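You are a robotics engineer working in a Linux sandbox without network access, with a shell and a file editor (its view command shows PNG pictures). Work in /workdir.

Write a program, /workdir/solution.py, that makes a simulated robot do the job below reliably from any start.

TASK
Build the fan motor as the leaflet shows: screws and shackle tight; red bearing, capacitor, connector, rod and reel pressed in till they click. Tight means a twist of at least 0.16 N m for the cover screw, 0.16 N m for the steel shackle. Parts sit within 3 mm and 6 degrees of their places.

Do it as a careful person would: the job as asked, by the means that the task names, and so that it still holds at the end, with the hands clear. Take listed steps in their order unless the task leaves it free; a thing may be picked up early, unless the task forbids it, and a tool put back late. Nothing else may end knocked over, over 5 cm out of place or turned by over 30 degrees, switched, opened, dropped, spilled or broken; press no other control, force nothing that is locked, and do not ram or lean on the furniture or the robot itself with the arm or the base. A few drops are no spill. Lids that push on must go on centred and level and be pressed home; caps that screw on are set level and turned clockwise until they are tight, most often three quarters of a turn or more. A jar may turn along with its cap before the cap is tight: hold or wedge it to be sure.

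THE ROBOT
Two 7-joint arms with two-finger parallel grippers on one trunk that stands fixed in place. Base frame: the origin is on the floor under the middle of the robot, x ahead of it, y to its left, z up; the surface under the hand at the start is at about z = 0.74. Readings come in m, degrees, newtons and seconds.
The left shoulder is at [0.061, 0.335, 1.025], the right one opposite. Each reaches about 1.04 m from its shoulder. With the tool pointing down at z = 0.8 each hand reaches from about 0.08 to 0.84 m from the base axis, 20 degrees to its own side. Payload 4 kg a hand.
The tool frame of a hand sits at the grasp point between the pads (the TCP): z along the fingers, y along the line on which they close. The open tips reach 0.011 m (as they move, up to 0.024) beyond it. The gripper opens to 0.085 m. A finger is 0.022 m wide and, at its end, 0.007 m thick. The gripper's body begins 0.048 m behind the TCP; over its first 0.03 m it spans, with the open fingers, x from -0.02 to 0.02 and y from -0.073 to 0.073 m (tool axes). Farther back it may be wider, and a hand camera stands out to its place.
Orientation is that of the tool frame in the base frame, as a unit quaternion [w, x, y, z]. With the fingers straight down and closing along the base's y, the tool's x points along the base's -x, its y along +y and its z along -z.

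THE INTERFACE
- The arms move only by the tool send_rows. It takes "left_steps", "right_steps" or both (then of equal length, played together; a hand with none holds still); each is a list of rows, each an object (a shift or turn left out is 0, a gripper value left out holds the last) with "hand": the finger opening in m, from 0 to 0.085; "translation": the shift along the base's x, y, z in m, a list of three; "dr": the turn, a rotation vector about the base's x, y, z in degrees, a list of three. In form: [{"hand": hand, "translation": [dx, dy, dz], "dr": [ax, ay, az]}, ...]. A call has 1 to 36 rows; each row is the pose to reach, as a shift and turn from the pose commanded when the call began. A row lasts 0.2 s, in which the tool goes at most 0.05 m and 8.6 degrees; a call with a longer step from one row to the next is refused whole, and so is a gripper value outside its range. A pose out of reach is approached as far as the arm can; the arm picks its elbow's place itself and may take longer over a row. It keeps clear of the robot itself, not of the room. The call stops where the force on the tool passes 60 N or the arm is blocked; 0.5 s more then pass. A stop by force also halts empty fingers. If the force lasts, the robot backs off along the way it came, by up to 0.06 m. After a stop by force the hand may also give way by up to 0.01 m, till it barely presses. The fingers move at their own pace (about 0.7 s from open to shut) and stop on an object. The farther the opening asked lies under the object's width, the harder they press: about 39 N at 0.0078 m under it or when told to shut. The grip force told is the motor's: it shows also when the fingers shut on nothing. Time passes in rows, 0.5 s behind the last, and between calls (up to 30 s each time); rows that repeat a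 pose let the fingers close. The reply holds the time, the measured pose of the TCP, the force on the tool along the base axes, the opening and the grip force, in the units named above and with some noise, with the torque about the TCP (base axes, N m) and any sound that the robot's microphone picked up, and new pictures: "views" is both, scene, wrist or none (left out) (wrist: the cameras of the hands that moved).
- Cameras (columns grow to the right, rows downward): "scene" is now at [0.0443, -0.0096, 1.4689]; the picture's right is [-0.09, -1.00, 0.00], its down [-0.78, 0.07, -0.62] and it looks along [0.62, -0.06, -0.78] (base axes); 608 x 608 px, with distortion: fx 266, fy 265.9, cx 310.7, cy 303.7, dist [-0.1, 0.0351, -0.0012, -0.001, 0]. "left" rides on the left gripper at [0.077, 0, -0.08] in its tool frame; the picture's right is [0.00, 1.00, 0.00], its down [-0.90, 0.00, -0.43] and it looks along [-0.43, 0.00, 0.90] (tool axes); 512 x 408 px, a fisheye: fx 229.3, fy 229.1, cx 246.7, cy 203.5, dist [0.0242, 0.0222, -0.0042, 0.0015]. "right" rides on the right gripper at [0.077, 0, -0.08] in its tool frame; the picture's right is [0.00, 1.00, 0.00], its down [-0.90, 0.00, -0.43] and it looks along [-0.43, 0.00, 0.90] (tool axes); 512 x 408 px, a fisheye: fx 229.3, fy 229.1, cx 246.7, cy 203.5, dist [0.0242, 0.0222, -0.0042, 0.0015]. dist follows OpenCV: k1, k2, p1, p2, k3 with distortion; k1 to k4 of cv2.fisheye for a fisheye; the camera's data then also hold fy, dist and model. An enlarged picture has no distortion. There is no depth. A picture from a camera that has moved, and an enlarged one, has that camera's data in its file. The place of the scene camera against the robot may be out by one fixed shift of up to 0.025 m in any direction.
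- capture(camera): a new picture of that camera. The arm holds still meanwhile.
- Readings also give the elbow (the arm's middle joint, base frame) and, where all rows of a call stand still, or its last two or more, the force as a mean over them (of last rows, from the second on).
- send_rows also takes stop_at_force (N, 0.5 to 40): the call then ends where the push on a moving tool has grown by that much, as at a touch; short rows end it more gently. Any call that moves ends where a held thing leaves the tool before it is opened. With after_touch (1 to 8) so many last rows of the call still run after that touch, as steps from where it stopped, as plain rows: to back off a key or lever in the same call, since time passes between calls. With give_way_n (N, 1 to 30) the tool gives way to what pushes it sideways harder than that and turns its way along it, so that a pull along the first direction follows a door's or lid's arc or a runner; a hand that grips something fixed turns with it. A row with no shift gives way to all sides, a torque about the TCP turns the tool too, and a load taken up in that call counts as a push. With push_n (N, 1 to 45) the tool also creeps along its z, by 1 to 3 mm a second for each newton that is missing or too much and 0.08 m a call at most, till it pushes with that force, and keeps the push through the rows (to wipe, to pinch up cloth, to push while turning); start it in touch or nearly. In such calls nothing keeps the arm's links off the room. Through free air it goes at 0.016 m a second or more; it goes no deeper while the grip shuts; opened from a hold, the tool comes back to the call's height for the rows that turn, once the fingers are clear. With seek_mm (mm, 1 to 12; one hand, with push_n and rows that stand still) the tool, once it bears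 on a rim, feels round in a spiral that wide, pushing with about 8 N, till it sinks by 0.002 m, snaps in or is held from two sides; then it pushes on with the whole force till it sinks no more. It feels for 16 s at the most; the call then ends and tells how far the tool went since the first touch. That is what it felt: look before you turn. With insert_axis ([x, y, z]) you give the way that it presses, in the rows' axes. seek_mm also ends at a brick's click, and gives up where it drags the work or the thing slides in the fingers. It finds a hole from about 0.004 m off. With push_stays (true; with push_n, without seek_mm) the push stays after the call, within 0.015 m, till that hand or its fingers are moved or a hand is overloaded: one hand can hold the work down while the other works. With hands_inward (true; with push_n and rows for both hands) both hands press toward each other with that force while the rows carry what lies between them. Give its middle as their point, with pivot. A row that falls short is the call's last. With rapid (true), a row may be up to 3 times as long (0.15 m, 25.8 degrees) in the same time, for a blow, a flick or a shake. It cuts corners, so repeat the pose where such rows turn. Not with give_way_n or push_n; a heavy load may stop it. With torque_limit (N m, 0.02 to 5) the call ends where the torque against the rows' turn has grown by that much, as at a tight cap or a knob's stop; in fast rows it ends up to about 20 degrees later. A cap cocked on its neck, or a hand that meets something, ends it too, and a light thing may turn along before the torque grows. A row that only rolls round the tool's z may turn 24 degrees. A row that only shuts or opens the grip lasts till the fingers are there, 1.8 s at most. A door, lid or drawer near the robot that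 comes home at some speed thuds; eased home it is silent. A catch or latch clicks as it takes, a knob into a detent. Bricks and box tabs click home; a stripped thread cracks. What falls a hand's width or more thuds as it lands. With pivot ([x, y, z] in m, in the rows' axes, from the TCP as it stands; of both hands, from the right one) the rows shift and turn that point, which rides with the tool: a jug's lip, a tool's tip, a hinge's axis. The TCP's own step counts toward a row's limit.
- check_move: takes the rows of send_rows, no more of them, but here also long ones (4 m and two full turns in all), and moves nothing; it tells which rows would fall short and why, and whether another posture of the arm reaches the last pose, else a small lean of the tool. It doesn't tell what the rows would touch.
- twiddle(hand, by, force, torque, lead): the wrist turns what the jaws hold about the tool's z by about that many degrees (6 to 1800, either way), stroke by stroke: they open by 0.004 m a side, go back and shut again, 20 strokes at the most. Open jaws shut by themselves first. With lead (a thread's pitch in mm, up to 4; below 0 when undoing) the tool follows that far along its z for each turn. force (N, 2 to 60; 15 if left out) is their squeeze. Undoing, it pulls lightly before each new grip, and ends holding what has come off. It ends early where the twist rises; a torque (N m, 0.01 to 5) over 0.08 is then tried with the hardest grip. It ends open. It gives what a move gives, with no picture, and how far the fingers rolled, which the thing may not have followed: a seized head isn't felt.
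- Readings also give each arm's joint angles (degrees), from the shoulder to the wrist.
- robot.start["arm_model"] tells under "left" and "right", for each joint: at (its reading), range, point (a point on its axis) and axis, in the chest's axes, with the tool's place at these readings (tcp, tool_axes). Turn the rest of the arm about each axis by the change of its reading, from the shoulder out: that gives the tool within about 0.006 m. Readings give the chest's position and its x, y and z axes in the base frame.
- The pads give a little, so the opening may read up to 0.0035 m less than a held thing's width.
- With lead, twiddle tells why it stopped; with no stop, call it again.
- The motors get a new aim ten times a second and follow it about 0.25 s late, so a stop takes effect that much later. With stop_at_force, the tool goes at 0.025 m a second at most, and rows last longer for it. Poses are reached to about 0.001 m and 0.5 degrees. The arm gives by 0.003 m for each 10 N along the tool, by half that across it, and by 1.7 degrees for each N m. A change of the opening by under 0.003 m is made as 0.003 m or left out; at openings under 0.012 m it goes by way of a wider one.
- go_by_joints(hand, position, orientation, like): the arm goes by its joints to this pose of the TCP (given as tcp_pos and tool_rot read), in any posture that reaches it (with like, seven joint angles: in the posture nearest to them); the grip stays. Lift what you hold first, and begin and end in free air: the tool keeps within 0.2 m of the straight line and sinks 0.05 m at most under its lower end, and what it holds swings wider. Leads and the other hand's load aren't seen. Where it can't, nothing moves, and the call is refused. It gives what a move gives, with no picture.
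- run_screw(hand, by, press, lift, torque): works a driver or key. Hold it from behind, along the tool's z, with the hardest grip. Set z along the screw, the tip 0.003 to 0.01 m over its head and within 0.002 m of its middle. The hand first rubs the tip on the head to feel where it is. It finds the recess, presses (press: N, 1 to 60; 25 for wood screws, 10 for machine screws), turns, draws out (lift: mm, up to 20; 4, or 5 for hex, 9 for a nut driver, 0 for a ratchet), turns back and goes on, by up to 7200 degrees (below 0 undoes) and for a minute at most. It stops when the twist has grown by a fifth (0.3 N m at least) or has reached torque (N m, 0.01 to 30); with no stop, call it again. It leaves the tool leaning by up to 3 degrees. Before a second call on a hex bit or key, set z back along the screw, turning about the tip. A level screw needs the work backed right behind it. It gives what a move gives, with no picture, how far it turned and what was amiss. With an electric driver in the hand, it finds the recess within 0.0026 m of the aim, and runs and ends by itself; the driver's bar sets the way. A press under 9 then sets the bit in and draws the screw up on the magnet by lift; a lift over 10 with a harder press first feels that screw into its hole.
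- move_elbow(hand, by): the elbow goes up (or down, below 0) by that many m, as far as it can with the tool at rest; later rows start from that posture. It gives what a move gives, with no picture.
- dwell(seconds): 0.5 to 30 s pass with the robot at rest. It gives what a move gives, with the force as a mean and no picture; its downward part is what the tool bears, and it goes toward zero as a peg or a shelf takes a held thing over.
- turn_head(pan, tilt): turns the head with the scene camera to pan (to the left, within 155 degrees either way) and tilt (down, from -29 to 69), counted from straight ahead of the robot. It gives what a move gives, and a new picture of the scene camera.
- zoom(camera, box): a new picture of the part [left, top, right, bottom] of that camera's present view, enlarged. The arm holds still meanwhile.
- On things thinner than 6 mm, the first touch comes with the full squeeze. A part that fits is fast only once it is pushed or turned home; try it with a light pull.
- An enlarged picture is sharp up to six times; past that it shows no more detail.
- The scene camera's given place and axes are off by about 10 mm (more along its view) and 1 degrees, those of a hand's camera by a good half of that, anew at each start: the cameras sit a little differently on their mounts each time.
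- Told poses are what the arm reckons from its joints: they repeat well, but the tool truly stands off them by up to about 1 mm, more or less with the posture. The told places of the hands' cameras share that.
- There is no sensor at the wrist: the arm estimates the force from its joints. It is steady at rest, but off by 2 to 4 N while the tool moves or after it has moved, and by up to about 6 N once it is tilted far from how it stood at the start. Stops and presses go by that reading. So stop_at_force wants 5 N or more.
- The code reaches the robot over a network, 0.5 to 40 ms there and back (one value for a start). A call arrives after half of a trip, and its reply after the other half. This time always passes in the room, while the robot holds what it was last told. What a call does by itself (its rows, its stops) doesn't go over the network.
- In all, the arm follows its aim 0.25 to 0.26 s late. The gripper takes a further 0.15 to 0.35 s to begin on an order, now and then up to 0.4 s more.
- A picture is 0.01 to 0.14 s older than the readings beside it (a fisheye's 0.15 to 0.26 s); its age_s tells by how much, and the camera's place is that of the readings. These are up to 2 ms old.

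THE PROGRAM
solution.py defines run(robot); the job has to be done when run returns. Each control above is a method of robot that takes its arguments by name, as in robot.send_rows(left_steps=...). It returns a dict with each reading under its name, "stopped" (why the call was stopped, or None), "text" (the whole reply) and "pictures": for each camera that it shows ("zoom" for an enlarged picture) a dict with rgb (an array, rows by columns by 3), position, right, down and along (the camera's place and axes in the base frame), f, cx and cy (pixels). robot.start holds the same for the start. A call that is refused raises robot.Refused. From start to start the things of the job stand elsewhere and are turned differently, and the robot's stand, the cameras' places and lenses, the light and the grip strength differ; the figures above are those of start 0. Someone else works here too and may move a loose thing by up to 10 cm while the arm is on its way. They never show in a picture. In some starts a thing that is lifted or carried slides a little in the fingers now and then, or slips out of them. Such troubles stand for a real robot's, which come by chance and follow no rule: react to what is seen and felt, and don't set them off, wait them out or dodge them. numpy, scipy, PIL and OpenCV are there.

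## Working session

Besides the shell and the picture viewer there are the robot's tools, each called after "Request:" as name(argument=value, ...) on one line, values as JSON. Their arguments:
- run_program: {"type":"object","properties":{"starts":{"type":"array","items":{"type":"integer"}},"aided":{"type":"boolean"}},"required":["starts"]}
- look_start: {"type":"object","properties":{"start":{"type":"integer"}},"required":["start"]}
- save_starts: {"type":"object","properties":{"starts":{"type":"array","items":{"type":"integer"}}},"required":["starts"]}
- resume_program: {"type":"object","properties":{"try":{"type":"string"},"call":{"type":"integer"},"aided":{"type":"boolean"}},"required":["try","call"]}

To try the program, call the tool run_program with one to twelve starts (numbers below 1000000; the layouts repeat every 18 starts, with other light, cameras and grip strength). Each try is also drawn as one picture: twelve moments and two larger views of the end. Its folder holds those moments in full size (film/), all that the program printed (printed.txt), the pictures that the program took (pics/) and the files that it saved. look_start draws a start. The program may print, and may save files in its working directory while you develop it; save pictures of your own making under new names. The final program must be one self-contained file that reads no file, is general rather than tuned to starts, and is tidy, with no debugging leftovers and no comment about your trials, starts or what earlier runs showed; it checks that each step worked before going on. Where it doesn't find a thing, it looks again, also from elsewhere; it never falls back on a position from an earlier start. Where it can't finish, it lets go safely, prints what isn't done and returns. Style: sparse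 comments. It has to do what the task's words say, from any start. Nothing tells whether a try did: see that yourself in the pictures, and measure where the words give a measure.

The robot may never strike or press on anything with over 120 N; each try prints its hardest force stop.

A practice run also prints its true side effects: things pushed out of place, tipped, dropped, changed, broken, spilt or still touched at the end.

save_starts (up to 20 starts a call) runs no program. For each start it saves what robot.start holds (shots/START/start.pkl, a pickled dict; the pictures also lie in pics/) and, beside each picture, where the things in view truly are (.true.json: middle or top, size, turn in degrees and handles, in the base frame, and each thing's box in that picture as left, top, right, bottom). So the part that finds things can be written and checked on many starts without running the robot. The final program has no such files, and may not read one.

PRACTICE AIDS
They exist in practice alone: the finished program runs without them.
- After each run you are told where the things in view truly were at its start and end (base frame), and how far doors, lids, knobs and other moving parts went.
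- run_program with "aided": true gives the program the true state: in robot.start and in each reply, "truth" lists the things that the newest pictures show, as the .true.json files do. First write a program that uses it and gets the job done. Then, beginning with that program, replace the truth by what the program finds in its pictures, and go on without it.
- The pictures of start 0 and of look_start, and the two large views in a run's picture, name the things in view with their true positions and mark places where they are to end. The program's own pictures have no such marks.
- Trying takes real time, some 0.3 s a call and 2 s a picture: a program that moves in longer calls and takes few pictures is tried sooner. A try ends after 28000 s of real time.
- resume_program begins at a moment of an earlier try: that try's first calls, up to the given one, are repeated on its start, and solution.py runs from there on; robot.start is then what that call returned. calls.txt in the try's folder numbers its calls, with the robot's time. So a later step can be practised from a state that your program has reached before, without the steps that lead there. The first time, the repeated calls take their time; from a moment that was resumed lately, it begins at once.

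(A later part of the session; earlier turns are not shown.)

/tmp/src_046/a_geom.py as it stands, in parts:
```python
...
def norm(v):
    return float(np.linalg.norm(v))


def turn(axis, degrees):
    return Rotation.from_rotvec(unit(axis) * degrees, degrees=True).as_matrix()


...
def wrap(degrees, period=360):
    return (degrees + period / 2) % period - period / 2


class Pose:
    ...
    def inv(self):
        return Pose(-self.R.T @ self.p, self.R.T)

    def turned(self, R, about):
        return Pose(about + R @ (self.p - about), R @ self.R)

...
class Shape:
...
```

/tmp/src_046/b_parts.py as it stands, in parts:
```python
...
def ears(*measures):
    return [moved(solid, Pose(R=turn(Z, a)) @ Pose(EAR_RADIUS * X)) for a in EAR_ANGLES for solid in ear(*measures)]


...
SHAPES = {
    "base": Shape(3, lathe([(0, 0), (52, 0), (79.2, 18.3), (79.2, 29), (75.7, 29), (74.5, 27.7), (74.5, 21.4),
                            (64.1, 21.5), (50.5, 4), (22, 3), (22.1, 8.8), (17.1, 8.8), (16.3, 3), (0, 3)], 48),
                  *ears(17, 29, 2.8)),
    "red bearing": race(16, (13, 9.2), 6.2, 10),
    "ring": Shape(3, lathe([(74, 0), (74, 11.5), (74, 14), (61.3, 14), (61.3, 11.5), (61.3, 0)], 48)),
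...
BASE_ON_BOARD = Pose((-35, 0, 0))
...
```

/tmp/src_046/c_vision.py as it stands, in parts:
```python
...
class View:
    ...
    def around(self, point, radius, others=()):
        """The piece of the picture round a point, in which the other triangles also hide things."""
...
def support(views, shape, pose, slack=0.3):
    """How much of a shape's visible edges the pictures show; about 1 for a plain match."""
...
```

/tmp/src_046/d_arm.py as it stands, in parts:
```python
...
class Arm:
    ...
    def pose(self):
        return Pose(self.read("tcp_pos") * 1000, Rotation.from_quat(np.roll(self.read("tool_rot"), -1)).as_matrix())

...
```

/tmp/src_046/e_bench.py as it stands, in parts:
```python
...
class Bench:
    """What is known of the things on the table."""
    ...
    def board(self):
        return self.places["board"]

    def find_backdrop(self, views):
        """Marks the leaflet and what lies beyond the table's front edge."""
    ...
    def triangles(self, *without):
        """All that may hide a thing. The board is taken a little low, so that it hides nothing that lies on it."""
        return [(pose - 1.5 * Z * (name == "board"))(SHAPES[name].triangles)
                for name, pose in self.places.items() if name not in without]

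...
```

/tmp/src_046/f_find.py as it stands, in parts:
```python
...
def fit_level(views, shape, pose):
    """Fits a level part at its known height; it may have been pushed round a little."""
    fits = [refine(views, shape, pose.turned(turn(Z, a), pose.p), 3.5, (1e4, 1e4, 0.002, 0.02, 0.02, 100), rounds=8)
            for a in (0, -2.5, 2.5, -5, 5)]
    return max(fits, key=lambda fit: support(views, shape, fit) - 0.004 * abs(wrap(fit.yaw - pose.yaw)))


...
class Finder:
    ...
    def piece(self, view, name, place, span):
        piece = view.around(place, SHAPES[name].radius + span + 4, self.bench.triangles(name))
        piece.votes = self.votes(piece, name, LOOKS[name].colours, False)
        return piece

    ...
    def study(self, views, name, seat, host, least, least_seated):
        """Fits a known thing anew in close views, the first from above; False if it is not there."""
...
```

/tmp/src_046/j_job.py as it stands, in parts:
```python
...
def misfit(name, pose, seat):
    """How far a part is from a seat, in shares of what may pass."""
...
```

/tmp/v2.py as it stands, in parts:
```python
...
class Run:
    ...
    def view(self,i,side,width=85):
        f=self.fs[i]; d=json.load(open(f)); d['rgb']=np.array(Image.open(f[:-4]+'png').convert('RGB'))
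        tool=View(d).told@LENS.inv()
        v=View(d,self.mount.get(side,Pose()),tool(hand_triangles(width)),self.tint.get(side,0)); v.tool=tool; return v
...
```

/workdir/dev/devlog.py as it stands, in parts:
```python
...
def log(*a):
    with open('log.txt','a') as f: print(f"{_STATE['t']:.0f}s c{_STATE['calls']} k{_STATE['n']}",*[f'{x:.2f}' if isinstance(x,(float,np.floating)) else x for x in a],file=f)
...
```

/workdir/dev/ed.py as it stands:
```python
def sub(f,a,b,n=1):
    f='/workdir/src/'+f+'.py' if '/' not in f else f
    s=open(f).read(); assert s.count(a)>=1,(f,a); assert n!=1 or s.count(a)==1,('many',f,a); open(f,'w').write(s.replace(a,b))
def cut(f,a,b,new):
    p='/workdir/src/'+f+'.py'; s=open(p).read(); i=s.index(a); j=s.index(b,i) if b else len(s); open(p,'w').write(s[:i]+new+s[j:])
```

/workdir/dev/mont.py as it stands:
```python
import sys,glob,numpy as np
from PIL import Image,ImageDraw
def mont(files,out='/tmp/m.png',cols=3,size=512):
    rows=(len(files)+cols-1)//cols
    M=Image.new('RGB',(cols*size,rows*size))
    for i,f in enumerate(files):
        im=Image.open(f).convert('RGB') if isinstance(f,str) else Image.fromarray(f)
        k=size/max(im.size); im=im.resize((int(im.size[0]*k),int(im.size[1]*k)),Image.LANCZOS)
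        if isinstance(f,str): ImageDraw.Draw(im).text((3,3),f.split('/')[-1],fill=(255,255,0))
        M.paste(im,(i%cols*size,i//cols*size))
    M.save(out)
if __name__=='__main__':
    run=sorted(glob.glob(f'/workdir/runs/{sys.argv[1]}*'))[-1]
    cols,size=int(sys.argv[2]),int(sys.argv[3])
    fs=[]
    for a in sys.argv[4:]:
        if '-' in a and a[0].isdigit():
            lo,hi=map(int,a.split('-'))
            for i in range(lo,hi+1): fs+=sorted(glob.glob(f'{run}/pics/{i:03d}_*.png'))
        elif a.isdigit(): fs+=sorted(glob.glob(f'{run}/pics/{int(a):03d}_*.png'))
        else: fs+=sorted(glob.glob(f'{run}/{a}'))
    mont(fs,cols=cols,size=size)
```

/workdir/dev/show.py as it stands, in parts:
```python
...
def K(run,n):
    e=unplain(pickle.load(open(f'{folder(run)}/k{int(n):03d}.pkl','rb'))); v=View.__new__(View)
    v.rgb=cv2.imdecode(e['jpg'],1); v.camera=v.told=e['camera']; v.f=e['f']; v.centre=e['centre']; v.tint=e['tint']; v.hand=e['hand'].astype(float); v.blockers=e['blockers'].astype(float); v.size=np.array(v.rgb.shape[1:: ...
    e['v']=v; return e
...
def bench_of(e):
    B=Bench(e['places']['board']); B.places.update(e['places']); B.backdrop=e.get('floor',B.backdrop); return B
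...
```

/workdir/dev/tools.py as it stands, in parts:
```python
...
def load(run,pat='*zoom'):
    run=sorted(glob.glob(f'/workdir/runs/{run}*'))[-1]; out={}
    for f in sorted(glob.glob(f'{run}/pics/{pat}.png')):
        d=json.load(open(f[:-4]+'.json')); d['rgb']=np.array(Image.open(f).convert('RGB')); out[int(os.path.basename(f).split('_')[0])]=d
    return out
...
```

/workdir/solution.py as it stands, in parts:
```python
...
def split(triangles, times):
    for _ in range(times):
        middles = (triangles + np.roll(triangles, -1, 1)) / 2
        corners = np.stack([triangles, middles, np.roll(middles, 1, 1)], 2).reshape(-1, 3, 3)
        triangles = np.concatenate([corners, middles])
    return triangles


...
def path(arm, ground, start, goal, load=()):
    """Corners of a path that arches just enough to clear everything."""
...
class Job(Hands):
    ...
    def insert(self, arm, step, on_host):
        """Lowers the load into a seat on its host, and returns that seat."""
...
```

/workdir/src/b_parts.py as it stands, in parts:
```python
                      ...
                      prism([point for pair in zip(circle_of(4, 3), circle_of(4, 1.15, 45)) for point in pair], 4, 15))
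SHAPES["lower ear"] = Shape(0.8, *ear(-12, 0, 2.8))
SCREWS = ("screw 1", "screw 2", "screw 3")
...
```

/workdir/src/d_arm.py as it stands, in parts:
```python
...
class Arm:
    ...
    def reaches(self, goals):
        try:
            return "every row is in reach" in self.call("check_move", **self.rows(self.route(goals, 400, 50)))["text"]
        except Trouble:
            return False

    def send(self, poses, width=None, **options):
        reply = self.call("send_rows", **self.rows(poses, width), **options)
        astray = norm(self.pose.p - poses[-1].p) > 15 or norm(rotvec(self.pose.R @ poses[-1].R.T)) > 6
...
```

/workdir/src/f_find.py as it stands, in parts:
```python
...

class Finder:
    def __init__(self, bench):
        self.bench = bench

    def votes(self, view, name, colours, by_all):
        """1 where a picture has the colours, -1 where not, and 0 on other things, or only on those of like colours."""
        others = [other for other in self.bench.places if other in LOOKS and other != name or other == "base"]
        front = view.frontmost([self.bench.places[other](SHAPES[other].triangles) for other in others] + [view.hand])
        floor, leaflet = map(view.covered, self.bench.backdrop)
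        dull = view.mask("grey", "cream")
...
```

```bash
cd /workdir; cat src/g_plan.py; grep -n "SYMMETRIES" src/*.py
```

```text
# ---------------------------------------------------------------- grasps and paths

# The tool's pose in the thing's frame; a grasp that is not final only serves to lay the thing down anew.
Grasps = namedtuple("Grasps", "R p width cost final")
Plan = namedtuple("Plan", "arm name grasp width start target final")
ALL_ROUND = range(-180, 180, 10)
FLANKED = {"reel": "shackle"}  # the fingers pass closer by this host than a relief can tell


def pinches(width, centre, half, depths, leans=(0,), sideways=(0,), R=np.eye(3), final=range(-180, 180)):
    """Grasps that close along y of R on a patch of contact. Depths are those of the tips past its centre."""
    contacts = np.mgrid[-1:1:7j, 0:1, -1:1:9j].reshape(3, -1).T * (half[0], 0, half[1])
    for lean, aside, depth in itertools.product(leans, sideways, depths):
        tool = turn(Y, lean) @ DOWN
        x, _, z = (contacts @ tool).T
        share = np.clip(np.minimum(11 - abs(x - aside), depth - z) / 2.5, 0, 1).mean()
        if share > (0.15 if half[0] else 0.3):
            place = centre + R @ tool @ (aside, 0, depth - finger_tip(width))
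            yield R @ tool, place, width, 3 * (1 - share) ** 2 + (aside / 15) ** 2, lean in final and share > 0.3


def grasps(*groups):
    return Grasps(*map(np.array, zip(*itertools.chain(*groups))))


def spread(*offsets):
    return (0, *offsets, *(-offset for offset in offsets))


def box_grasps(x, y, z):
    options = dict(depths=(-4, -1, 2, 5, 8, 11), sideways=spread(3, 6, 10, 15))
    return grasps(pinches(2 * x, z * Z, (y, z), leans=ALL_ROUND, R=turn(Z, 90), final=(0,), **options),
                  pinches(2 * y, z * Z, (x, z), leans=ALL_ROUND, final=(), **options),
                  pinches(2 * z, z * Z, (x, y), leans=ALL_ROUND[::3], R=ON_BACK, final=(), **options))


def race_grasps(width, height):
    return grasps(pinches(width, height / 2 * Z, (0, height / 2 - 0.5), (1, 2, 3.2), range(-100, 101, 10),
                          spread(4, 7), final=(-10, 0, 10)))


def stem_grasps(width, centre, half, depths):
    return grasps(pinches(width, centre * Z, (0, half), depths),
                  pinches(width, centre * Z, (0, half), (1, 3, 6), [a for a in range(-110, 111, 10) if abs(a) > 20], final=()))


GRASPS = {
    "red bearing": race_grasps(32, 10),
    "blue bearing": race_grasps(35, 11),
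    "spacer": race_grasps(22.8, 8),
    "ring": grasps(*(pinches(12.7, (0, 67.6, 7), (0, 7), (3, 4.5), R=turn(Z, a)) for a in (0, 180))),
    "stator": stem_grasps(14.8, 79, 13, (13,)),
    "cover": grasps(*(pinches(48.2, 30 * Z, (0, 5), (4.3,), R=turn(Z, a)) for a in range(0, 120, 15))),
    "bracket": grasps(*(pinches(23.2, 14.4 * Z, (0, 4), (4,), R=turn(Z, a)) for a in (-90, 90))),
    "capacitor": box_grasps(18, 8.5, 13),
    "connector": box_grasps(14, 6.5, 9),
    "rod": stem_grasps(20.5, 105, 10, (10,)),
    "canopy": stem_grasps(35.8, 71, 7, (7,)),
    "shackle": grasps(pinches(29, 34 * Z, (12, 14), (12,), R=turn(Z, 90)),
                      *(pinches(width, 26 * Z, (13, 14), (-1, 2, 5, 8, 11), ALL_ROUND, spread(3, 6, 10, 15), R, ())
                        for width, R in ((29, turn(Z, 90)), (29.8, np.eye(3))))),
    "reel": grasps(pinches(33.4, 18 * Z, (0, 9), (4, 7), (60, 70, 80, 90, 100, 110, 120), final=(90,))),
    "driver": grasps(*(pinches(28.4, 124 * Z, (0, 9), (4, 6, 8, 10), (-90, -80, -70), R=turn(Z, a)) for a in spread(11))),
    **dict.fromkeys(SCREWS, grasps(
        *(pinches(9, 13.5 * Z, (0, 1.5), depths, range(-180, 180, 5), spread(2, 4, 5, 6, 7, 8), final=range(-25, upto))
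          for depths, upto in (((2.2,), 16), ((2.6, 3.2, 3.8, 4.4, 5), -9))),
        pinches(4.8, 5 * Z, (0, 4), (1.8, 2.6), (-110, -100, -90, 90, 100, 110), spread(2, 4, 6, 8), final=()),
        *(pinches(16.3, 8 * Z, (0, 2), (1.5, 2.3, 3), range(-40, 41, 5), spread(3, 5, 7),
                  turn(Y, 10.5) @ turn(Z, -90) @ ON_BACK @ turn(Z, a), ()) for a in (0, 180)))),
}


def spins(count):
    return np.array([turn(Z, 360 * i / count) for i in range(count)])


# The turns about its middle that leave a thing looking the same.
SYMMETRIES = {name: spins(24) for name in GRASPS}
SYMMETRIES.update(cover=spins(3), bracket=spins(1), capacitor=spins(2), connector=spins(2), shackle=spins(2), driver=spins(1),
                  reel=np.concatenate([spins(24), spins(24) @ OVERTURNED]))


def levelled(name, pose):
    """The same pose, spun so that the y axis of a round thing lies level."""
    if len(SYMMETRIES[name]) < 24 and name != "driver" or min(pose.tilt, 180 - pose.tilt) < 2:
        return pose
    y = unit(np.cross(Z, pose.R[:, 2]))
    return Pose(pose.p, np.c_[np.cross(y, pose.R[:, 2]), y, pose.R[:, 2]])


def clearance(ground, R, p, width, play, thorough=True, slack=1):
    """How far the hand could sink at each of the tool's poses."""
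    R, p = np.reshape(R, (-1, 3, 3)).transpose(0, 2, 1).astype(np.float32), np.reshape(p, (-1, 1, 3)).astype(np.float32)
    gaps = np.zeros(len(R))
    fingers, body = hand_points(round(float(width), 1), play, thorough)
    for first in range(0, len(R), 200):
        some = slice(first, first + 200)
        gaps[some] = np.minimum(ground.widened(slack).gap(fingers @ R[some] + p[some]),
                                ground.widened(8 + slack).gap(body @ R[some] + p[some]) - 2)
    return gaps


def floor_margin(name):
    """The tips have to go right down to the floor for a screw."""
    return 0.15 if name in SCREWS else 1.25


def way_in(tool, height):
    """The pose from which the open fingers slide down on either side of a thing."""
    return tool + height * unit(Z - tool.R[2, 1] * tool.R[:, 1])


def path(arm, ground, start, goal, load=()):
    """Corners of a path that arches just enough to clear everything."""
    cloud = np.vstack([*(points[::3] for points in hand_points(0, 42)), *load])
    poses = [start] + arm.route([goal], 25, 12, start)
    clear = np.array([pose.p[2] + 18 - ground.widened(18).gap(pose(cloud)) for pose in poses])
    if clear.max() > 1250:
        raise Trouble("there is no clear way")
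    arch = [min(920, *(end.p[2] + norm(flat(pose.p - end.p)) for end in (start, goal))) for pose in poses]
    heights = np.max([ndimage.maximum_filter1d(clear, 3), arch, [pose.p[2] for pose in poses]], 0)
    corners = [0]
    while corners[-1] < len(poses) - 1:
        rises = heights[corners[-1] + 1:] + 0.5 - heights[corners[-1]]
        run = np.arange(1, len(rises) + 1)
        corners.append(corners[-1] + run[(rises + 2) / run >= (rises / run).max()][-1])
    return [poses[i].at_height(heights[i]) for i in corners] + [goal]


class Holds:
    """The cost of each grasp on a thing in one of some poses, by arm, grasp and pose."""

    def __init__(self, arms, name, poses, ground, thorough, drop=0, rise=0, watched=False):
        self.thorough, self.given = thorough, poses
        table, middle = GRASPS[name], SHAPES[name].middle
        self.poses = [pose @ Pose(middle - R @ middle, R) for pose in poses for R in SYMMETRIES[name]]
        turns, places = np.array([q.R for q in self.poses]), np.array([q.p for q in self.poses]) + drop * Z
        lean = np.degrees(np.arccos(np.clip(-table.R[:, :, 2] @ turns[:, 2].T, -1, 1)))
        skew = np.degrees(np.arcsin(np.clip(abs(table.R[:, :, 1] @ turns[:, 2].T), 0, 1)))
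        self.grasp, self.pose = np.nonzero((lean < 62) & (skew < (28 if thorough else 5)))
        self.R = turns[self.pose] @ table.R[self.grasp]
        self.p = places[self.pose] + np.einsum("kij,kj->ki", turns[self.pose], table.p[self.grasp])
        cost = ((lean / 45) ** 2 + (skew / 12) ** 2)[self.grasp, self.pose]
        steepness = self.R[:, 2] @ (0.6, 0, -0.8)
        self.blind = np.where(steepness > 0.42, 3 * np.maximum(0.8 - steepness, 0), np.inf)
        if watched:
            point, eyes = poses[0](middle), self.p + self.R @ arms[0].camera.p
            cost += self.blind + 8 * (ground.gap(point + np.linspace(0.05, 0.7, 30)[:, None] * (eyes - point)[:, None]) < -1)
        self.cost = cost + np.array([np.maximum(arm.strain(self.R, self.p), arm.strain(self.R, self.p + rise * Z)) for arm in arms])
        checks = [(3, False, 1, np.inf)] + [(3, True, 1, np.inf), (6, True, 3, 1.0)] * thorough
        for width, (play, dense, slack, penalty) in itertools.product(np.unique(table.width), checks):
            open_ = np.flatnonzero(np.isfinite(self.cost).any(0) & (table.width[self.grasp] == width))
            gaps = clearance(ground, self.R[open_], self.p[open_], width, play, dense, slack)
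            self.cost[:, open_[gaps < floor_margin(name) + 0.3 * (not thorough)]] += penalty
        self.count = len(table.cost)

    def best(self, extra=0):
        """The least cost by arm and grasp."""
        least = np.full((2, self.count), np.inf)
        for side in range(2):
            np.minimum.at(least[side], self.grasp, self.cost[side] + extra)
        return least

    def choose(self, side, grasp, like=None):
        options = np.flatnonzero(self.grasp == grasp)
        turning = 0 if like is None else 0.3 * (3 - np.einsum("kij,ij->k", self.R[options], like))
        return options[np.argmin(self.cost[side, options] + turning)]

    def avoid(self, side, R, penalty=np.inf):
        self.cost[side, np.einsum("kij,ij->k", self.R, R) > 2.93] += penalty


def free_places(ground, board, radius, count):
    """Places on the board with the most level room round them."""
    free = (abs(ground.heights - board.p[2]) < 0.7).astype(np.uint8)
    room, places = cv2.distanceTransform(free, cv2.DIST_L2, 3), []
    x, y = np.indices(room.shape) + (ground.corner - board.p[:2])[:, None, None]
    score = np.where(room > radius + 12, np.minimum(room, radius + 50) - 0.06 * np.hypot(2 * x + 40, y), -np.inf)
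    while len(places) < count and np.isfinite(score.max()):
        best = np.unravel_index(score.argmax(), score.shape)
        places.append(board.p + (x[best], y[best], 0))
        score[np.hypot(x - x[best], y - y[best]) < 110] = -np.inf
    return places


def rough_pinches(name, pose):
    """The tool's poses, widths and costs of all sorts of pinches on a thing as it lies."""
    middle = pose(SHAPES[name].middle)
    for yaw, lean, aside in itertools.product(range(0, 360, 10), spread(20, 40), spread(3, 6, 8, 10, 12)):
        R = tool_turn(yaw) @ turn(Y, lean)
        points = (pose(SHAPES[name].skin) - middle) @ R
        covered = abs(points[:, 0] - aside) < 11
        points, share = points[covered], covered.mean()
        if share < 0.3 or np.ptp(points[:, 1]) > 60:
            continue
        low, high = points[:, 1].min(), points[:, 1].max()
        near, far = points[points[:, 1] < low + 0.4].mean(0), points[points[:, 1] > high - 0.4].mean(0)
        cost = (angle(far - near, Y) / 15) ** 2 + (aside / 7) ** 2 + (lean / 30) ** 2 + 3 * (1 - share)
        width = round(high - low)
        for depth in (0.7, 1.5, 3, 6):
            place = aside, (low + high) / 2, max(near[2], far[2]) + depth - finger_tip(width)
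            yield Pose(middle + R @ place, R), width, cost + 2 / depth


class Planner:
    """Finds a grasp that takes a thing to one of its seats, or else to a rest from which it gets there."""

    def __init__(self, arms, bench, name, seats, drop, handicaps=(0, 0), failed=(), refused=(), used=(), without=None):
        self.arms, self.name, self.table, self.used = arms, name, GRASPS[name], used
        self.board, self.ground, self.pose = bench.board, bench.relief(name, without), bench.places[name]
        self.start = Holds(arms, name, [levelled(name, bench.places[name])], self.ground, True, watched=True)
        for R in failed:
            self.start.avoid(slice(None), R, 2)
        seated = seats[0](SHAPES[name].skin)
        rise = self.ground.widened(6).at(np.vstack([seated, seated.mean(0)])).max() + 18 - seated[:, 2].min()
        self.seats = Holds(arms, name, seats, bench.relief(name, without, FLANKED.get(name)), True, drop, rise - drop)
        self.seats.cost[:, ~self.table.final[self.seats.grasp]] = np.inf
        self.refused = list(refused)
        for side, R in refused:
            self.seats.avoid(side, R, 6)
        self.own = self.table.cost + np.array(handicaps)[:, None]
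        self.rests = None

    def list_rests(self):
        shape, self.rests = SHAPES[self.name], []
        for face, span in LOOKS[self.name].faces:
            standing = face is STANDING
            places = free_places(self.ground, self.board, shape.standing_room if standing else shape.radius, 4)
            for place in places if face is not OVERTURNED else ():
                rest = Pose(place) if standing else self.ground.rest(shape, face, place)
                for yaw in range(0, span if standing else 360, 30):
                    pose = levelled(self.name, rest.turned(turn(Z, yaw), place))
                    self.rests.append(Holds(self.arms, self.name, [pose], self.ground, False))

    def toll(self, rest):
        """The cost of one more move; it grows for a rest that has been used before, lest the thing go round in circles."""
        middle = SHAPES[self.name].middle
        return 4 + 3 * sum(norm(rest(middle) - pose(middle)) < 15 and abs(rest.R[2, 2] - pose.R[2, 2]) < 0.3 for pose in self.used)

    def next_move(self):
        """The arm, the grasp and the holds at the end of the first move of the cheapest way."""
        while True:
            first, last = self.start.best() + self.own, self.seats.best()
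            if self.rests is None and (first + last).min() > 7:
                self.list_rests()
            ends = [self.seats] + (self.rests or [])
            costs, picks = np.array([end.best() for end in ends]), np.array([end.best(end.blind) for end in ends])
            onward, tolls = np.r_[0, np.full(len(ends) - 1, np.inf)], [self.toll(end.given[0]) for end in ends[1:]]
            for _ in range(3):
                after = (costs + onward[:, None, None]).min(0) + self.table.cost
                onward[1:] = tolls + (picks[1:] + after).min((1, 2), initial=np.inf)
            total = first + costs + onward[:, None, None]
            if not np.isfinite(total.min()):
                return None
            end, side, grasp = np.unravel_index(total.argmin(), total.shape)
            if ends[end].thorough:
                return side, grasp, ends[end]
            self.rests[end - 1] = Holds(self.arms, self.name, ends[end].given, self.ground, True)

    def rough_plan(self, make_ready):
        """Any pinch that gets the thing out of an awkward place."""
        options = [(cost + arm.strain(tool.R, tool.p), arm, tool, width)
                   for tool, width, cost in rough_pinches(self.name, self.pose)
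                   if clearance(self.ground, tool.R, tool.p, width, 3)[0] > floor_margin(self.name) for arm in self.arms]
        for cost, arm, tool, width in sorted(options, key=lambda option: option[0])[:25]:
            make_ready(arm)
            with contextlib.suppress(Trouble):
                if np.isfinite(cost) and arm.reaches(path(arm, self.ground, arm.aim, way_in(tool, 45)) + [tool]):
                    return Plan(arm, self.name, self.pose.inv() @ tool, width, self.pose, None, False)
        raise Trouble(f"the fingers cannot get at the {self.name}")

    def plan(self, make_ready, entry):
        for side, index, end in itertools.islice(iter(self.next_move, None), 25):
            arm, grasp = self.arms[side], Pose(self.table.p[index], self.table.R[index])
            source = self.start.choose(side, index)
            sink = end.choose(side, index, self.start.R[source])
            plan = Plan(arm, self.name, grasp, self.table.width[index], self.start.poses[self.start.pose[source]],
                        end.poses[end.pose[sink]], end is self.seats)
            make_ready(arm)
            pick, put = plan.start @ grasp, plan.target @ grasp
            corners, blame = [], (self.start, pick.R)
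            try:
                corners += path(arm, self.ground, arm.aim, way_in(pick, 45)) + [pick]
                if arm.reaches(corners):
                    blame, load = (end, put.R), [grasp.inv()(SHAPES[self.name].skin)]
                    corners += path(arm, self.ground, way_in(pick, 30), put + (entry * plan.final + 25) * Z, load) + [put]
                    if arm.reaches(corners):
                        return plan
            except Trouble:
                pass
            blame[0].avoid(side, blame[1])
            if blame[0] is self.seats:
                self.refused.append((side, put.R))
        return None
src/g_plan.py:78:SYMMETRIES = {name: spins(24) for name in GRASPS}
src/g_plan.py:79:SYMMETRIES.update(cover=spins(3), bracket=spins(1), capacitor=spins(2), connector=spins(2), shackle=spins(2), driver=spins(1),
src/g_plan.py:85:    if len(SYMMETRIES[name]) < 24 and name != "driver" or min(pose.tilt, 180 - pose.tilt) < 2:
src/g_plan.py:136:        self.poses = [pose @ Pose(middle - R @ middle, R) for pose in poses for R in SYMMETRIES[name]]
src/j_job.py:33:    count = len(SYMMETRIES[name])
```

```bash
cd /workdir; ls runs | sed 's/_start.*//' | sort | uniq -c | tr '\n' ' '; nproc; cat dev/x_cap.py; sed -n 1,60p dev/build.py; grep -n "def keep" -A14 dev/*.py | head -40
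```

```text
      1 002       1 003       1 004       1 005       1 006       1 007       1 008       1 009       1 010       1 011       1 012       1 013       1 014       1 015       1 016       1 017       1 018       1 019       1 020       1 021       1 022       1 023       1 024       2 025       2 026      12 027       1 028       4 029       1 030       4 031       8 032      12 033      12 034       1 035       3 036       1 037       1 038       1 039       1 040      12 041      12 042       4 043       4 044       1 045      12 046 2
_CAP=112*60
import glob,sys,re,base64,zlib
mode=sys.argv[1] if len(sys.argv)>1 else 'dev'
parts=[open(f).read() for f in sorted(glob.glob('/workdir/src/*.py'))]
s='\n\n'.join(parts); extras=sys.argv[2:]
if mode=='final':
    s=''.join(l for l in s.splitlines(True) if not l.rstrip().endswith('#dev'))
else:
    s+='\n\n'+open('/workdir/dev/devlog.py').read()
    if mode=='resume':
        s+='\n_SAVED=%r\n'%base64.b64encode(zlib.compress(open(f'/workdir/runs/{extras[0]}/s{int(extras[1]):04d}.pkl','rb').read()))+open('/workdir/dev/resume.py').read(); extras=extras[2:]
    for extra in extras: s+='\n\n'+open(extra).read()
open('/workdir/solution.py','w').write(s); compile(s,'solution.py','exec'); print(len(s.splitlines()),'lines')
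dev/collect.py:14:def keep(tag,A,v,**k):
dev/collect.py-15-    T=A.readings.get('truth',[]); T=T if isinstance(T,list) else T.get('things',[])
dev/collect.py-16-    for t in T:
dev/collect.py-17-        if not any(t['name']==u['name'] and norm(np.subtract(t['centre'],u['centre']))<.008 for u in ALL.values()): ALL[len(ALL)]=t
dev/collect.py-18-    return _keep(tag,A,v,**k)
dev/collect.py-19-def run(robot):
dev/collect.py-20-    t0=time.time()
dev/collect.py-21-    rd=dict(robot.start); L,R=Arm(robot,'left',rd),Arm(robot,'right',rd)
dev/collect.py-22-    park=lambda A:Pose((380,440*SIDES[A.side],1080),tool_turn(180+40*SIDES[A.side]))
dev/collect.py-23-    for A in (L,R): A.move(Pose(np.r_[A.pose.p[:2],1080],A.pose.R),park(A))
dev/collect.py-24-    pic=robot.capture(camera='scene')['pictures']['scene']; pickle.dump(pic,open('scene.pkl','wb'))
dev/collect.py-25-    B=find_board(pic); S=SHAPES['base']; base=Pose((B[0]-34.5,B[1],752)); first=True
dev/collect.py-26-    for A in (L,R):
dev/collect.py-27-        home=bearing_of(base.p-A.shoulder)+180; views=[]
dev/collect.py-28-        def shot(rad): 
--
dev/devlog.py:31:def keep(tag,view,items,**k):
dev/devlog.py-32-    _STATE['n']+=1
dev/devlog.py-33-    d=dict(tag=tag,jpg=cv2.imencode('.png',view.rgb)[1],camera=view.camera,f=view.f,centre=view.centre,tint=view.tint,hand=view.hand.astype(np.float32),blockers=view.blockers.astype(np.float32),items=items,**k)
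dev/devlog.py-34-    pickle.dump(_plain(d),open(f"k{_STATE['n']:03d}.pkl",'wb'))
dev/devlog.py-35-def checkpoint(job,what):
dev/devlog.py-36-    d=dict(places=job.places,floor=job.bench.backdrop,table=(job.bench.table.corner,),board0=job.bench.table.heights[600,850],
dev/devlog.py-37-        job={k:v for k,v in vars(job).items() if k not in('arms','bench','finder','places','views')},state=_STATE,
dev/devlog.py-38-        arms=[{k:(tuple(v) if k=='load' and v else {a:(np.zeros(b.shape[:2]+(0,)) if a=='rgb' else b) for a,b in v.items()} if k=='lens' else v) for k,v in vars(a).items() if k not in('robot','readings')} for a in job.arms],
dev/devlog.py-39-        readings={k:v for k,v in job.arms[0].readings.items() if k.startswith(('left','right'))})
dev/devlog.py-40-    pickle.dump(_plain(d),open(f"s{_STATE['calls']:04d}.pkl",'wb')); log('==',what)
dev/devlog.py-41-_log_call=log_call
dev/devlog.py-42-def log_call(arm,name,arguments,reply):
dev/devlog.py-43-    _log_call(arm,name,arguments,reply)
dev/devlog.py-44-    if name not in('zoom','check_move','capture'):
dev/devlog.py-45-        with open('trace.txt','a') as f: print(_STATE['calls'],name[:5],arm.side[0],arm.pose.p.round(1),(arm.pose.R[:,2]*10).round(),(arm.read('elbow')*1000).round(),arm.read('joint angles').round(),arm.read('wrist_force'),round(arm.width,1),file=f)
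--
dev/hdr.py:8:def keep(tag,arm,v,**k):
dev/hdr.py-9-    LOG.append(dict(tag=tag,side=arm.side,pic=dict(rgb=v.rgb,position=v.told.p/1000,right=v.told.R[:,0],down=v.told.R[:,1],along=v.told.R[:,2],f=v.f,cx=v.centre[0],cy=v.centre[1]),readings={k:x for k,x in arm.readings.items() if k not in('pictures','text','truth','arm_model')},**k))
dev/hdr.py-10-    pickle.dump(LOG[-1],open(f'k{len(LOG):03d}.pkl','wb')); return v
dev/hdr.py-11-class _R:
dev/hdr.py-12-    def __init__(s,robot,start): s._r=robot; s.start=start
dev/hdr.py-13-    def __getattr__(s,k): return getattr(s._r,k)
dev/hdr.py-14-def arms(robot,n=3):
dev/hdr.py-15-    st=robot.start
```

```bash
cd /workdir; cp /tmp/final_046.py solution.py; cat dev/tools.py | head -30; cat > /tmp/v4.py <<'E'
import sys; sys.path.insert(0,'/tmp'); sys.path.insert(0,'/workdir/dev')
from show import *
import time
out=[]
for d in sorted(glob.glob('/workdir/runs/0[34]*_start*')):
    ks=sorted(glob.glob(d+'/k*.pkl')); run=d.split('/')[-1]; prev=None
    for f in ks:
        e=pickle.load(open(f,'rb'))
        if e['tag']=='study' and e.get('name')=='cover':
            n=int(f[-7:-4]) if f[-8]=='k' else int(f[-8:-4])
            if prev==n-1: out.append((run,prev,n)); prev=None
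            else: prev=n
print(len(out)); pickle.dump(out,open('/tmp/cover_studies.pkl','wb'))
E
time python3 /tmp/v4.py
```

```text
import glob,json,sys,os,pickle,time
from PIL import Image,ImageDraw
for _f in sorted(glob.glob('/workdir/src/*.py')): exec(compile(open(_f).read(),_f,'exec'))
sys.path.insert(0,'/workdir/dev')
from mont import mont
np.set_printoptions(precision=2,suppress=True,linewidth=200)
def load(run,pat='*zoom'):
    run=sorted(glob.glob(f'/workdir/runs/{run}*'))[-1]; out={}
    for f in sorted(glob.glob(f'{run}/pics/{pat}.png')):
        d=json.load(open(f[:-4]+'.json')); d['rgb']=np.array(Image.open(f).convert('RGB')); out[int(os.path.basename(f).split('_')[0])]=d
    return out
def overlay(view,items,k=1,label=''):
    im=cv2.resize(view.rgb,None,fx=k,fy=k,interpolation=cv2.INTER_CUBIC)
    for shape,pose in items:
        _,_,px,n,_=view.edges(shape,pose)
        for p in (px+.5)*k-.5: cv2.circle(im,tuple(int(v) for v in p*16),10,(255,0,255),-1,cv2.LINE_AA,4)
    cv2.putText(im,label,(4,18),0,.6,(255,255,0),1,cv2.LINE_AA)
    return im
def plane_img(view,o,u,v,half,size=600,grid=10):
    g=(np.arange(size)-size/2)*2*half/size
    P=np.array(o)+g[None,:,None]*u-g[:,None,None]*v
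    im=cv2.remap(view.rgb,view.project(P).astype(np.float32),None,cv2.INTER_CUBIC)
    ov=im.copy()
    for t in np.arange(-(half//grid)*grid,half+.01,grid):
        q=int(round(size/2+t*size/2/half))
        cv2.line(ov,(q,0),(q,size),(0,255,255)); cv2.line(ov,(0,q),(size,q),(0,255,255))
    im=cv2.addWeighted(im,.7,ov,.3,0)
    for t in np.arange(-(half//grid)*grid,half+.01,grid):
        q=int(round(size/2+t*size/2/half))
        cv2.putText(im,f'{t:g}',(q-8,12),0,.35,(255,255,0)); cv2.putText(im,f'{-t:g}',(0,q+3),0,.35,(255,255,0))
157
real	0m41.869s
user	0m5.030s
sys	0m5.795s
```

```bash
cd /workdir; cat > /tmp/v5.py <<'E'
import sys; sys.path.insert(0,'/tmp'); sys.path.insert(0,'/workdir/dev')
from show import *
EARSH=Shape(1.5,*ears(0,4,3.25))
def profile(pieces,pose):
    return np.array([support(pieces,EARSH,pose@Pose(R=turn(Z,a)),1) for a in range(0,120,2)])
if __name__=='__main__':
  out=pickle.load(open('/tmp/cover_studies.pkl','rb'))
  for run,a,b in out:
    es=[K(run,a),K(run,b)]; B=bench_of(es[0]); F=Finder(B); c=B.places['cover']; seat=B.places['base']@Pose(29*Z)
    t=time.time(); pcs=[F.piece(e['v'],'cover',c(SHAPES['cover'].middle),20) for e in es]
    p=profile(pcs,c); near=abs(wrap(np.arange(0,120,2),120))<8
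    seated=norm(c.p-seat.p)<10
    print(run,a,'SEAT' if seated else 'loose','own %.2f other %.2f at %d ratio %.2f'%(p[near].max(),p[~near].max(),2*np.argmax(p*~near),p[~near].max()/max(p[near].max(),1e-3)),'tilt %.1f'%c.tilt,'dyaw %.1f'%wrap(c.yaw-seat.yaw,120) if seated else '','%.1fs'%(time.time()-t),flush=True)
E
time python3 /tmp/v5.py > /tmp/v5.txt; grep SEAT /tmp/v5.txt | sort -k11 -n | awk '{print}' | tail -8; echo; grep SEAT /tmp/v5.txt | sort -k5 -n | head -4; echo; grep loose /tmp/v5.txt | sort -k11 -n | tail -22; grep -c SEAT /tmp/v5.txt
```

```text
0Traceback (most recent call last):
  File "/tmp/v5.py", line 10, in <module>
    t=time.time(); pcs=[F.piece(e['v'],'cover',c(SHAPES['cover'].middle),20) for e in es]
                        ~~~~~~~^^^^^^^^^^^^^^^^^^^^^^^^^^^^^^^^^^^^^^^^^^^^^
  File "/workdir/src/f_find.py", line 156, in piece
    piece.votes = self.votes(piece, name, LOOKS[name].colours, False)
                  ~~~~~~~~~~^^^^^^^^^^^^^^^^^^^^^^^^^^^^^^^^^^^^^^^^^
  File "/workdir/src/f_find.py", line 86, in votes
    floor, leaflet = map(view.covered, self.bench.backdrop)
                     ~~~^^^^^^^^^^^^^^^^^^^^^^^^^^^^^^^^^^^
TypeError: 'NoneType' object is not iterable

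real	0m1.510s
user	0m1.460s
sys	0m0.137s
```

```bash
cd /workdir; sed -i "s/pcs=\[F.piece(e\['v'\],'cover',c(SHAPES\['cover'\].middle),20) for e in es\]/pcs=[e['v'].around(c(SHAPES['cover'].middle),120,B.triangles('cover')) for e in es]/" /tmp/v5.py
time python3 /tmp/v5.py > /tmp/v5.txt; grep SEAT /tmp/v5.txt | sort -k11 -n | awk '{print}' | tail -8; echo; grep SEAT /tmp/v5.txt | sort -k5 -n | head -4; echo; grep loose /tmp/v5.txt | sort -k11 -n | tail -22; grep -c SEAT /tmp/v5.txt
```

```text
044_start112 82 SEAT own 0.24 other 0.05 at 10 ratio 0.21 tilt 0.1 dyaw 0.0 1.1s
032_start2 142 SEAT own 0.23 other 0.05 at 8 ratio 0.23 tilt 0.0 dyaw -0.2 1.0s
032_start14 71 SEAT own 0.28 other 0.07 at 8 ratio 0.24 tilt 0.4 dyaw -3.7 0.9s
032_start2 121 SEAT own 0.26 other 0.06 at 8 ratio 0.24 tilt 0.3 dyaw -1.4 1.1s
041_start78 71 SEAT own 0.23 other 0.06 at 110 ratio 0.24 tilt 0.1 dyaw -0.2 1.1s
041_start84 76 SEAT own 0.22 other 0.06 at 10 ratio 0.26 tilt 0.2 dyaw -0.1 1.1s
042_start95 84 SEAT own 0.22 other 0.06 at 112 ratio 0.26 tilt 0.2 dyaw 0.7 1.2s
042_start87 103 SEAT own 0.21 other 0.07 at 8 ratio 0.33 tilt 0.2 dyaw -0.6 1.1s

032_start8 105 SEAT own 0.19 other 0.04 at 40 ratio 0.20 tilt 0.2 dyaw 0.2 1.0s
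032_start8 126 SEAT own 0.20 other 0.04 at 8 ratio 0.21 tilt 0.1 dyaw 0.1 0.6s
032_start8 112 SEAT own 0.21 other 0.04 at 110 ratio 0.19 tilt 0.0 dyaw 0.4 0.6s
042_start86 76 SEAT own 0.21 other 0.04 at 110 ratio 0.19 tilt 0.3 dyaw -0.5 0.9s

042_start97 73 loose own 0.26 other 0.04 at 110 ratio 0.17 tilt 0.0  0.5s
034_start68 65 loose own 0.25 other 0.05 at 24 ratio 0.18 tilt 0.0  0.6s
041_start76 73 loose own 0.24 other 0.04 at 10 ratio 0.18 tilt 0.0  0.3s
032_start2 108 loose own 0.22 other 0.04 at 58 ratio 0.19 tilt 0.0  0.3s
033_start44 65 loose own 0.24 other 0.05 at 90 ratio 0.19 tilt 0.0  0.5s
033_start45 65 loose own 0.21 other 0.04 at 8 ratio 0.19 tilt 0.0  0.3s
034_start59 78 loose own 0.25 other 0.05 at 24 ratio 0.19 tilt 0.0  0.5s
041_start76 80 loose own 0.24 other 0.05 at 10 ratio 0.19 tilt 0.0  0.3s
042_start94 67 loose own 0.22 other 0.04 at 84 ratio 0.19 tilt 0.0  0.3s
042_start96 74 loose own 0.23 other 0.04 at 24 ratio 0.19 tilt 0.0  0.5s
044_start112 72 loose own 0.25 other 0.05 at 38 ratio 0.19 tilt 0.0  0.4s
032_start8 99 loose own 0.22 other 0.04 at 8 ratio 0.20 tilt 0.0  0.4s
033_start41 272 loose own 0.25 other 0.05 at 54 ratio 0.20 tilt 0.0  0.4s
033_start48 74 loose own 0.24 other 0.05 at 84 ratio 0.21 tilt 0.0  0.5s
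042_start95 72 loose own 0.23 other 0.05 at 24 ratio 0.21 tilt 0.0  0.6s
041_start84 70 loose own 0.23 other 0.05 at 96 ratio 0.22 tilt 0.0  0.5s
044_start112 76 loose own 0.26 other 0.06 at 8 ratio 0.22 tilt 0.0  0.5s
041_start78 65 loose own 0.20 other 0.05 at 112 ratio 0.23 tilt 0.0  0.4s
042_start87 97 loose own 0.20 other 0.05 at 90 ratio 0.23 tilt 0.0  0.5s
042_start92 68 loose own 0.03 other 0.02 at 26 ratio 0.77 tilt 0.0  0.4s
034_start71 85 loose own 0.05 other 0.07 at 56 ratio 1.40 tilt 0.0  0.4s
041_start76 76 loose own 0.01 other 0.03 at 32 ratio 1.84 tilt 0.0  0.3s
76
real	1m55.574s
user	3m41.575s
sys	0m0.404s
```

```bash
cd /workdir; python3 - <<'E'
import sys; sys.path.insert(0,'/workdir/dev')
from ed import *
sub('b_parts','SHAPES["lower ear"] = ','SHAPES["ears"] = Shape(1.5, *ears(0, 4, 3.25))\nSHAPES["lower ear"] = ')
sub('f_find','''class Finder:
''','''def by_ears(views, pose, seat):
    """Turns the upper cover to where its ears show, as its vents repeat all round; the ears under a seat count for less."""
    def merit(turned):
        doubt = 2 if seat and abs(wrap(turned.yaw - seat.yaw, 120)) < 7 else 1
        return support(views, SHAPES["ears"], turned, 1) / doubt

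    best = max((pose @ Pose(R=turn(Z, a)) for a in range(-60, 60)), key=merit)
    return best if abs(wrap(best.yaw - pose.yaw)) > 7 else pose


class Finder:
''')
sub('f_find','''            return False
        places[name] = right_way_up''','''            return False
        if name == "cover":
            pose = by_ears(pieces, pose, seat)
        places[name] = right_way_up''')
E
cat > /tmp/v6.py <<'E'
import sys; sys.path.insert(0,'/tmp')
from v2 import *
from v5 import profile
G=Finder.study.__globals__
G['log']=lambda *a: print('   ',*a); G['keep']=lambda *a,**k: None
R=Run('046_start119',Pose((434,-40,752)))
bench=Bench(R.base@BASE_ON_BOARD.inv()); bench.places['base']=R.base; bench.places['leaflet']=bench.board@Pose((240,0,-12))
sv=[R.view(i,'l' if i<23 else 'r') for i in range(13,33)]
bench.find_backdrop(sv); F=Finder(bench)
v=R.view(93,'r',48); bench.places['base']=b=fit_level([v],SHAPES['base'],R.base); print(b.p,b.yaw)
for n,z in (('red bearing',4),('ring',22),('stator',5.5),('spacer',39.9),('blue bearing',47.9)): bench.places[n]=b@Pose(z*Z)
seat=b@Pose(29*Z); bench.places['cover']=seat
st=[R.view(95,'r'),R.view(96,'r')]
print(profile([v.around(seat.p,120,bench.triangles('cover')) for v in st],seat))
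for k in range(2):
  print('study',F.study(st,'cover',seat,'base',0.6,0.36));c=bench.places['cover'];print(c.p,c.yaw,c.tilt,misfit('cover',c,seat))
st=[R.view(89,'r'),R.view(90,'r')]
for y in (34.5,64.5,94.5):
  pose=Pose((471.51,-229.23,760.71)); bench.places['cover']=pose
  F.study(st,'cover',None,'base',0.6,0.36); c=bench.places['cover']
  print(y,c.yaw,by_ears([v.around(c.p,120,bench.triangles('cover')) for v in st],c@Pose(R=turn(Z,y-c.yaw)),None).yaw)
E
python3 /tmp/v6.py
```

```text
[434.78 -41.34 752.48] 0.16328313782141865
[0.14 0.05 0.06 0.04 0.03 0.03 0.03 0.04 0.03 0.03 0.03 0.03 0.03 0.03 0.02 0.02 0.02 0.02 0.02 0.02 0.02 0.02 0.02 0.02 0.02 0.01 0.01 0.01 0.01 0.01 0.01 0.01 0.01 0.01 0.02 0.02 0.02 0.02 0.03
 0.03 0.03 0.03 0.05 0.07 0.09 0.27 0.08 0.08 0.07 0.04 0.04 0.03 0.03 0.04 0.02 0.03 0.03 0.05 0.06 0.06]
      likeness 0.9277758656172773 0.9470732839205479
study True
[434.42 -40.92 781.73] -29.907806833523065 0.4847796738944447 33.41232219038276
      likeness 0.9570032946401374 0.9460890796586915
study True
[434.42 -40.92 781.73] -29.90661086659018 0.4838652200021599 33.41099333823511
      likeness 0.7134169607270251 0
34.5 4.479367412460746 4.500000000000005
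      likeness 0.7134288767375545 0
64.5 4.479470841839552 4.500000000000005
      likeness 0.7134288767375545 0
94.5 4.479470841839552 124.49999999999997
```

```bash
cd /workdir; python3 - <<'E'
import sys; sys.path.insert(0,'/workdir/dev')
from ed import *
sub('f_find','doubt = 2 if seat','doubt = 1.3 if seat')
E
cat dev/devlog.py | cut -c1-220; cat dev/x_drop.py | head -30
```

```text
import pickle, time, traceback, os
_T0=time.time(); _STATE={'t':0,'n':0,'calls':0,'truth':[]}
np.set_printoptions(precision=1,suppress=True,linewidth=250)
_NAMES={'green connector':'connector','steel shackle':'shackle','top motor cover':'cover','rotor ring':'ring','white bracket':'bracket','cross screwdriver':'driver','yellow capacitor':'capacitor','short down rod':'rod','
def log(*a):
    with open('log.txt','a') as f: print(f"{_STATE['t']:.0f}s c{_STATE['calls']} k{_STATE['n']}",*[f'{x:.2f}' if isinstance(x,(float,np.floating)) else x for x in a],file=f)
def log_call(arm,name,arguments,reply):
    _STATE['t']=reply.get('t',_STATE['t']); _STATE['calls']+=1
    T=reply.get('truth')
    if T:
        T=T if isinstance(T,list) else T.get('things',[]); names={t['name'] for t in T}
        old=[t for t in _STATE['truth'] if t['name'] not in names or t['name']=='cover screw' and all(norm(np.array(t['centre'])-u['centre'])>.012 for u in T if u['name']==t['name'])]
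        _STATE['truth']=list(T)+old[:30]
    for l in reply['text'].splitlines():
        if l.startswith('heard'): log('   ',l)
    if name=='check_move' and 'every row is in reach' not in reply['text']: log('    check',arm.side,reply['text'][:200].replace('\n',' '))
    if reply.get('stopped') and not {'stop_at_force','torque_limit','seek_mm'}&set(arguments): log('    STOP',reply['stopped'])
def told(job,name,pose=None,host=None):
    pose=pose or job.places.get(name)
    if pose is None: return ('none',)
    S=SHAPES[name]; c=pose((S.low+S.high)/2); T=[t for t in _STATE['truth'] if _NAMES.get(t['name'])==name.rstrip(' 123')]
    out=[c,'t%.0f'%pose.tilt]
    if T:
        t=min(T,key=lambda t:norm(np.array(t['centre'])*1000-c)); out+=['err',c-np.array(t['centre'])*1000,'T t%s y%s z%.0f'%(t['tilt'],t['yaw'],t['foot_top_z'][0]*1000)]
    return out
def _plain(x):
    if isinstance(x,Pose): return ('P',x.p,x.R)
    if isinstance(x,dict): return {k:_plain(v) for k,v in x.items()}
    if isinstance(x,(list,tuple)): return [_plain(v) for v in x]
    return x
def keep(tag,view,items,**k):
    _STATE['n']+=1
    d=dict(tag=tag,jpg=cv2.imencode('.png',view.rgb)[1],camera=view.camera,f=view.f,centre=view.centre,tint=view.tint,hand=view.hand.astype(np.float32),blockers=view.blockers.astype(np.float32),items=items,**k)
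    pickle.dump(_plain(d),open(f"k{_STATE['n']:03d}.pkl",'wb'))
def checkpoint(job,what):
    d=dict(places=job.places,floor=job.bench.backdrop,table=(job.bench.table.corner,),board0=job.bench.table.heights[600,850],
        job={k:v for k,v in vars(job).items() if k not in('arms','bench','finder','places','views')},state=_STATE,
        arms=[{k:(tuple(v) if k=='load' and v else {a:(np.zeros(b.shape[:2]+(0,)) if a=='rgb' else b) for a,b in v.items()} if k=='lens' else v) for k,v in vars(a).items() if k not in('robot','readings')} for a in job.ar
        readings={k:v for k,v in job.arms[0].readings.items() if k.startswith(('left','right'))})
    pickle.dump(_plain(d),open(f"s{_STATE['calls']:04d}.pkl",'wb')); log('==',what)
_log_call=log_call
def log_call(arm,name,arguments,reply):
    _log_call(arm,name,arguments,reply)
    if name not in('zoom','check_move','capture'):
        with open('trace.txt','a') as f: print(_STATE['calls'],name[:5],arm.side[0],arm.pose.p.round(1),(arm.pose.R[:,2]*10).round(),(arm.read('elbow')*1000).round(),arm.read('joint angles').round(),arm.read('wrist_force
_START=int((os.getcwd().rsplit('start',1)+['x'])[1]) if os.getcwd().rsplit('start',1)[-1].isdigit() else -1
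_CAP=globals().get('_CAP',80*60)
class _Late(BaseException): pass
_log_call2=log_call
def log_call(arm,name,arguments,reply):
    _log_call2(arm,name,arguments,reply)
    if time.time()-_T0>_CAP: raise _Late()
_run=run
def run(robot):
    log('cwd',os.getcwd(),sorted(robot.start.keys())[:3])
    try: _run(robot)
    except _Late: log('LATE'); print('LATE')
    except Exception: log(traceback.format_exc()); print(traceback.format_exc())
    log('END real',time.time()-_T0,'cpu',time.process_time()); print('END sim',_STATE['t'],'real',round(time.time()-_T0))
_CAP=45*60
def _drop(self,name,tilt,height):
    self.locate(name)
    shape=SHAPES[name]; self.used[name+'@'].append(self.places[name])
    place=free_places(self.bench.relief(name),self.bench.board,25,1)[0] if name=='rod' else self.places[name].p
    plan=self.plan_move(name,[Pose(place)],0,0,(0,0))
    self.pick(plan); arm=plan.arm; self.lift(arm)
    tool=plan.target@plan.grasp
    tool=tool.turned(turn(tool.R[:,1],tilt),plan.target(shape.middle))+height*Z
    self.travel(arm,tool)
    log('DROP',name,tilt,height)
    arm.grip(70); arm.call('dwell',seconds=1); self.recover(arm,False)
def _stand(self,name):
    self.locate(name)
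    pose=self.places[name]
    log('NOW',name,*told(self,name))
    if pose.tilt<3 and self.used[name+'!']: return True
    place=(free_places(self.bench.relief(name),self.bench.board,SHAPES[name].standing_room,1)+[self.used[name+'@'][0].p])[0]
    plan=self.plan_move(name,[Pose(place)],0,0,(0,0))
    log("plan", plan.name, plan.arm.side, plan.final, plan.width, plan.grasp.p, (plan.start @ plan.grasp).R[:, 2], *([(plan.target @ plan.grasp).R[:, 2], plan.target.p] if plan.target else ["ROUGH"]))
    self.pick(plan); self.relay(plan)
    if plan.final: self.used[name+'!'].append(1)
    return False
def _build(self):
    self.begin()
    odd=_START%2
    self.fit(LOWER_STEPS[:6])
    for name,tilt,height in ((("rod",30,30),("canopy",40,40)) if odd else (("rod",-25,60),("canopy",15,140),("bracket",20,120))):
        try:
            self.attempt('drop '+name,lambda:_drop(self,name,tilt,height) or True,2)
```

```bash
cd /workdir; cat > dev/x_spin.py <<'E'
_CAP=105*60
_SPIN=[(30,-30,60)[_START//4%3]] if _START%4==0 else []
_by_ears=by_ears
def by_ears(views,pose,seat):
    found=_by_ears(views,pose,seat)
    log('  by ears',wrap(found.yaw-pose.yaw),seat is not None)
    if _SPIN and not seat: found=found@Pose(R=turn(Z,_SPIN.pop())); log('FORCED SPIN')
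    return found
E
cp -r src /tmp/src_047; python3 dev/build.py dev dev/x_spin.py; python3 dev/lint.py | grep -v "unused local"
```

```text
2599 lines
unused globals ['by']
unused methods []
unknown self attrs set()
```

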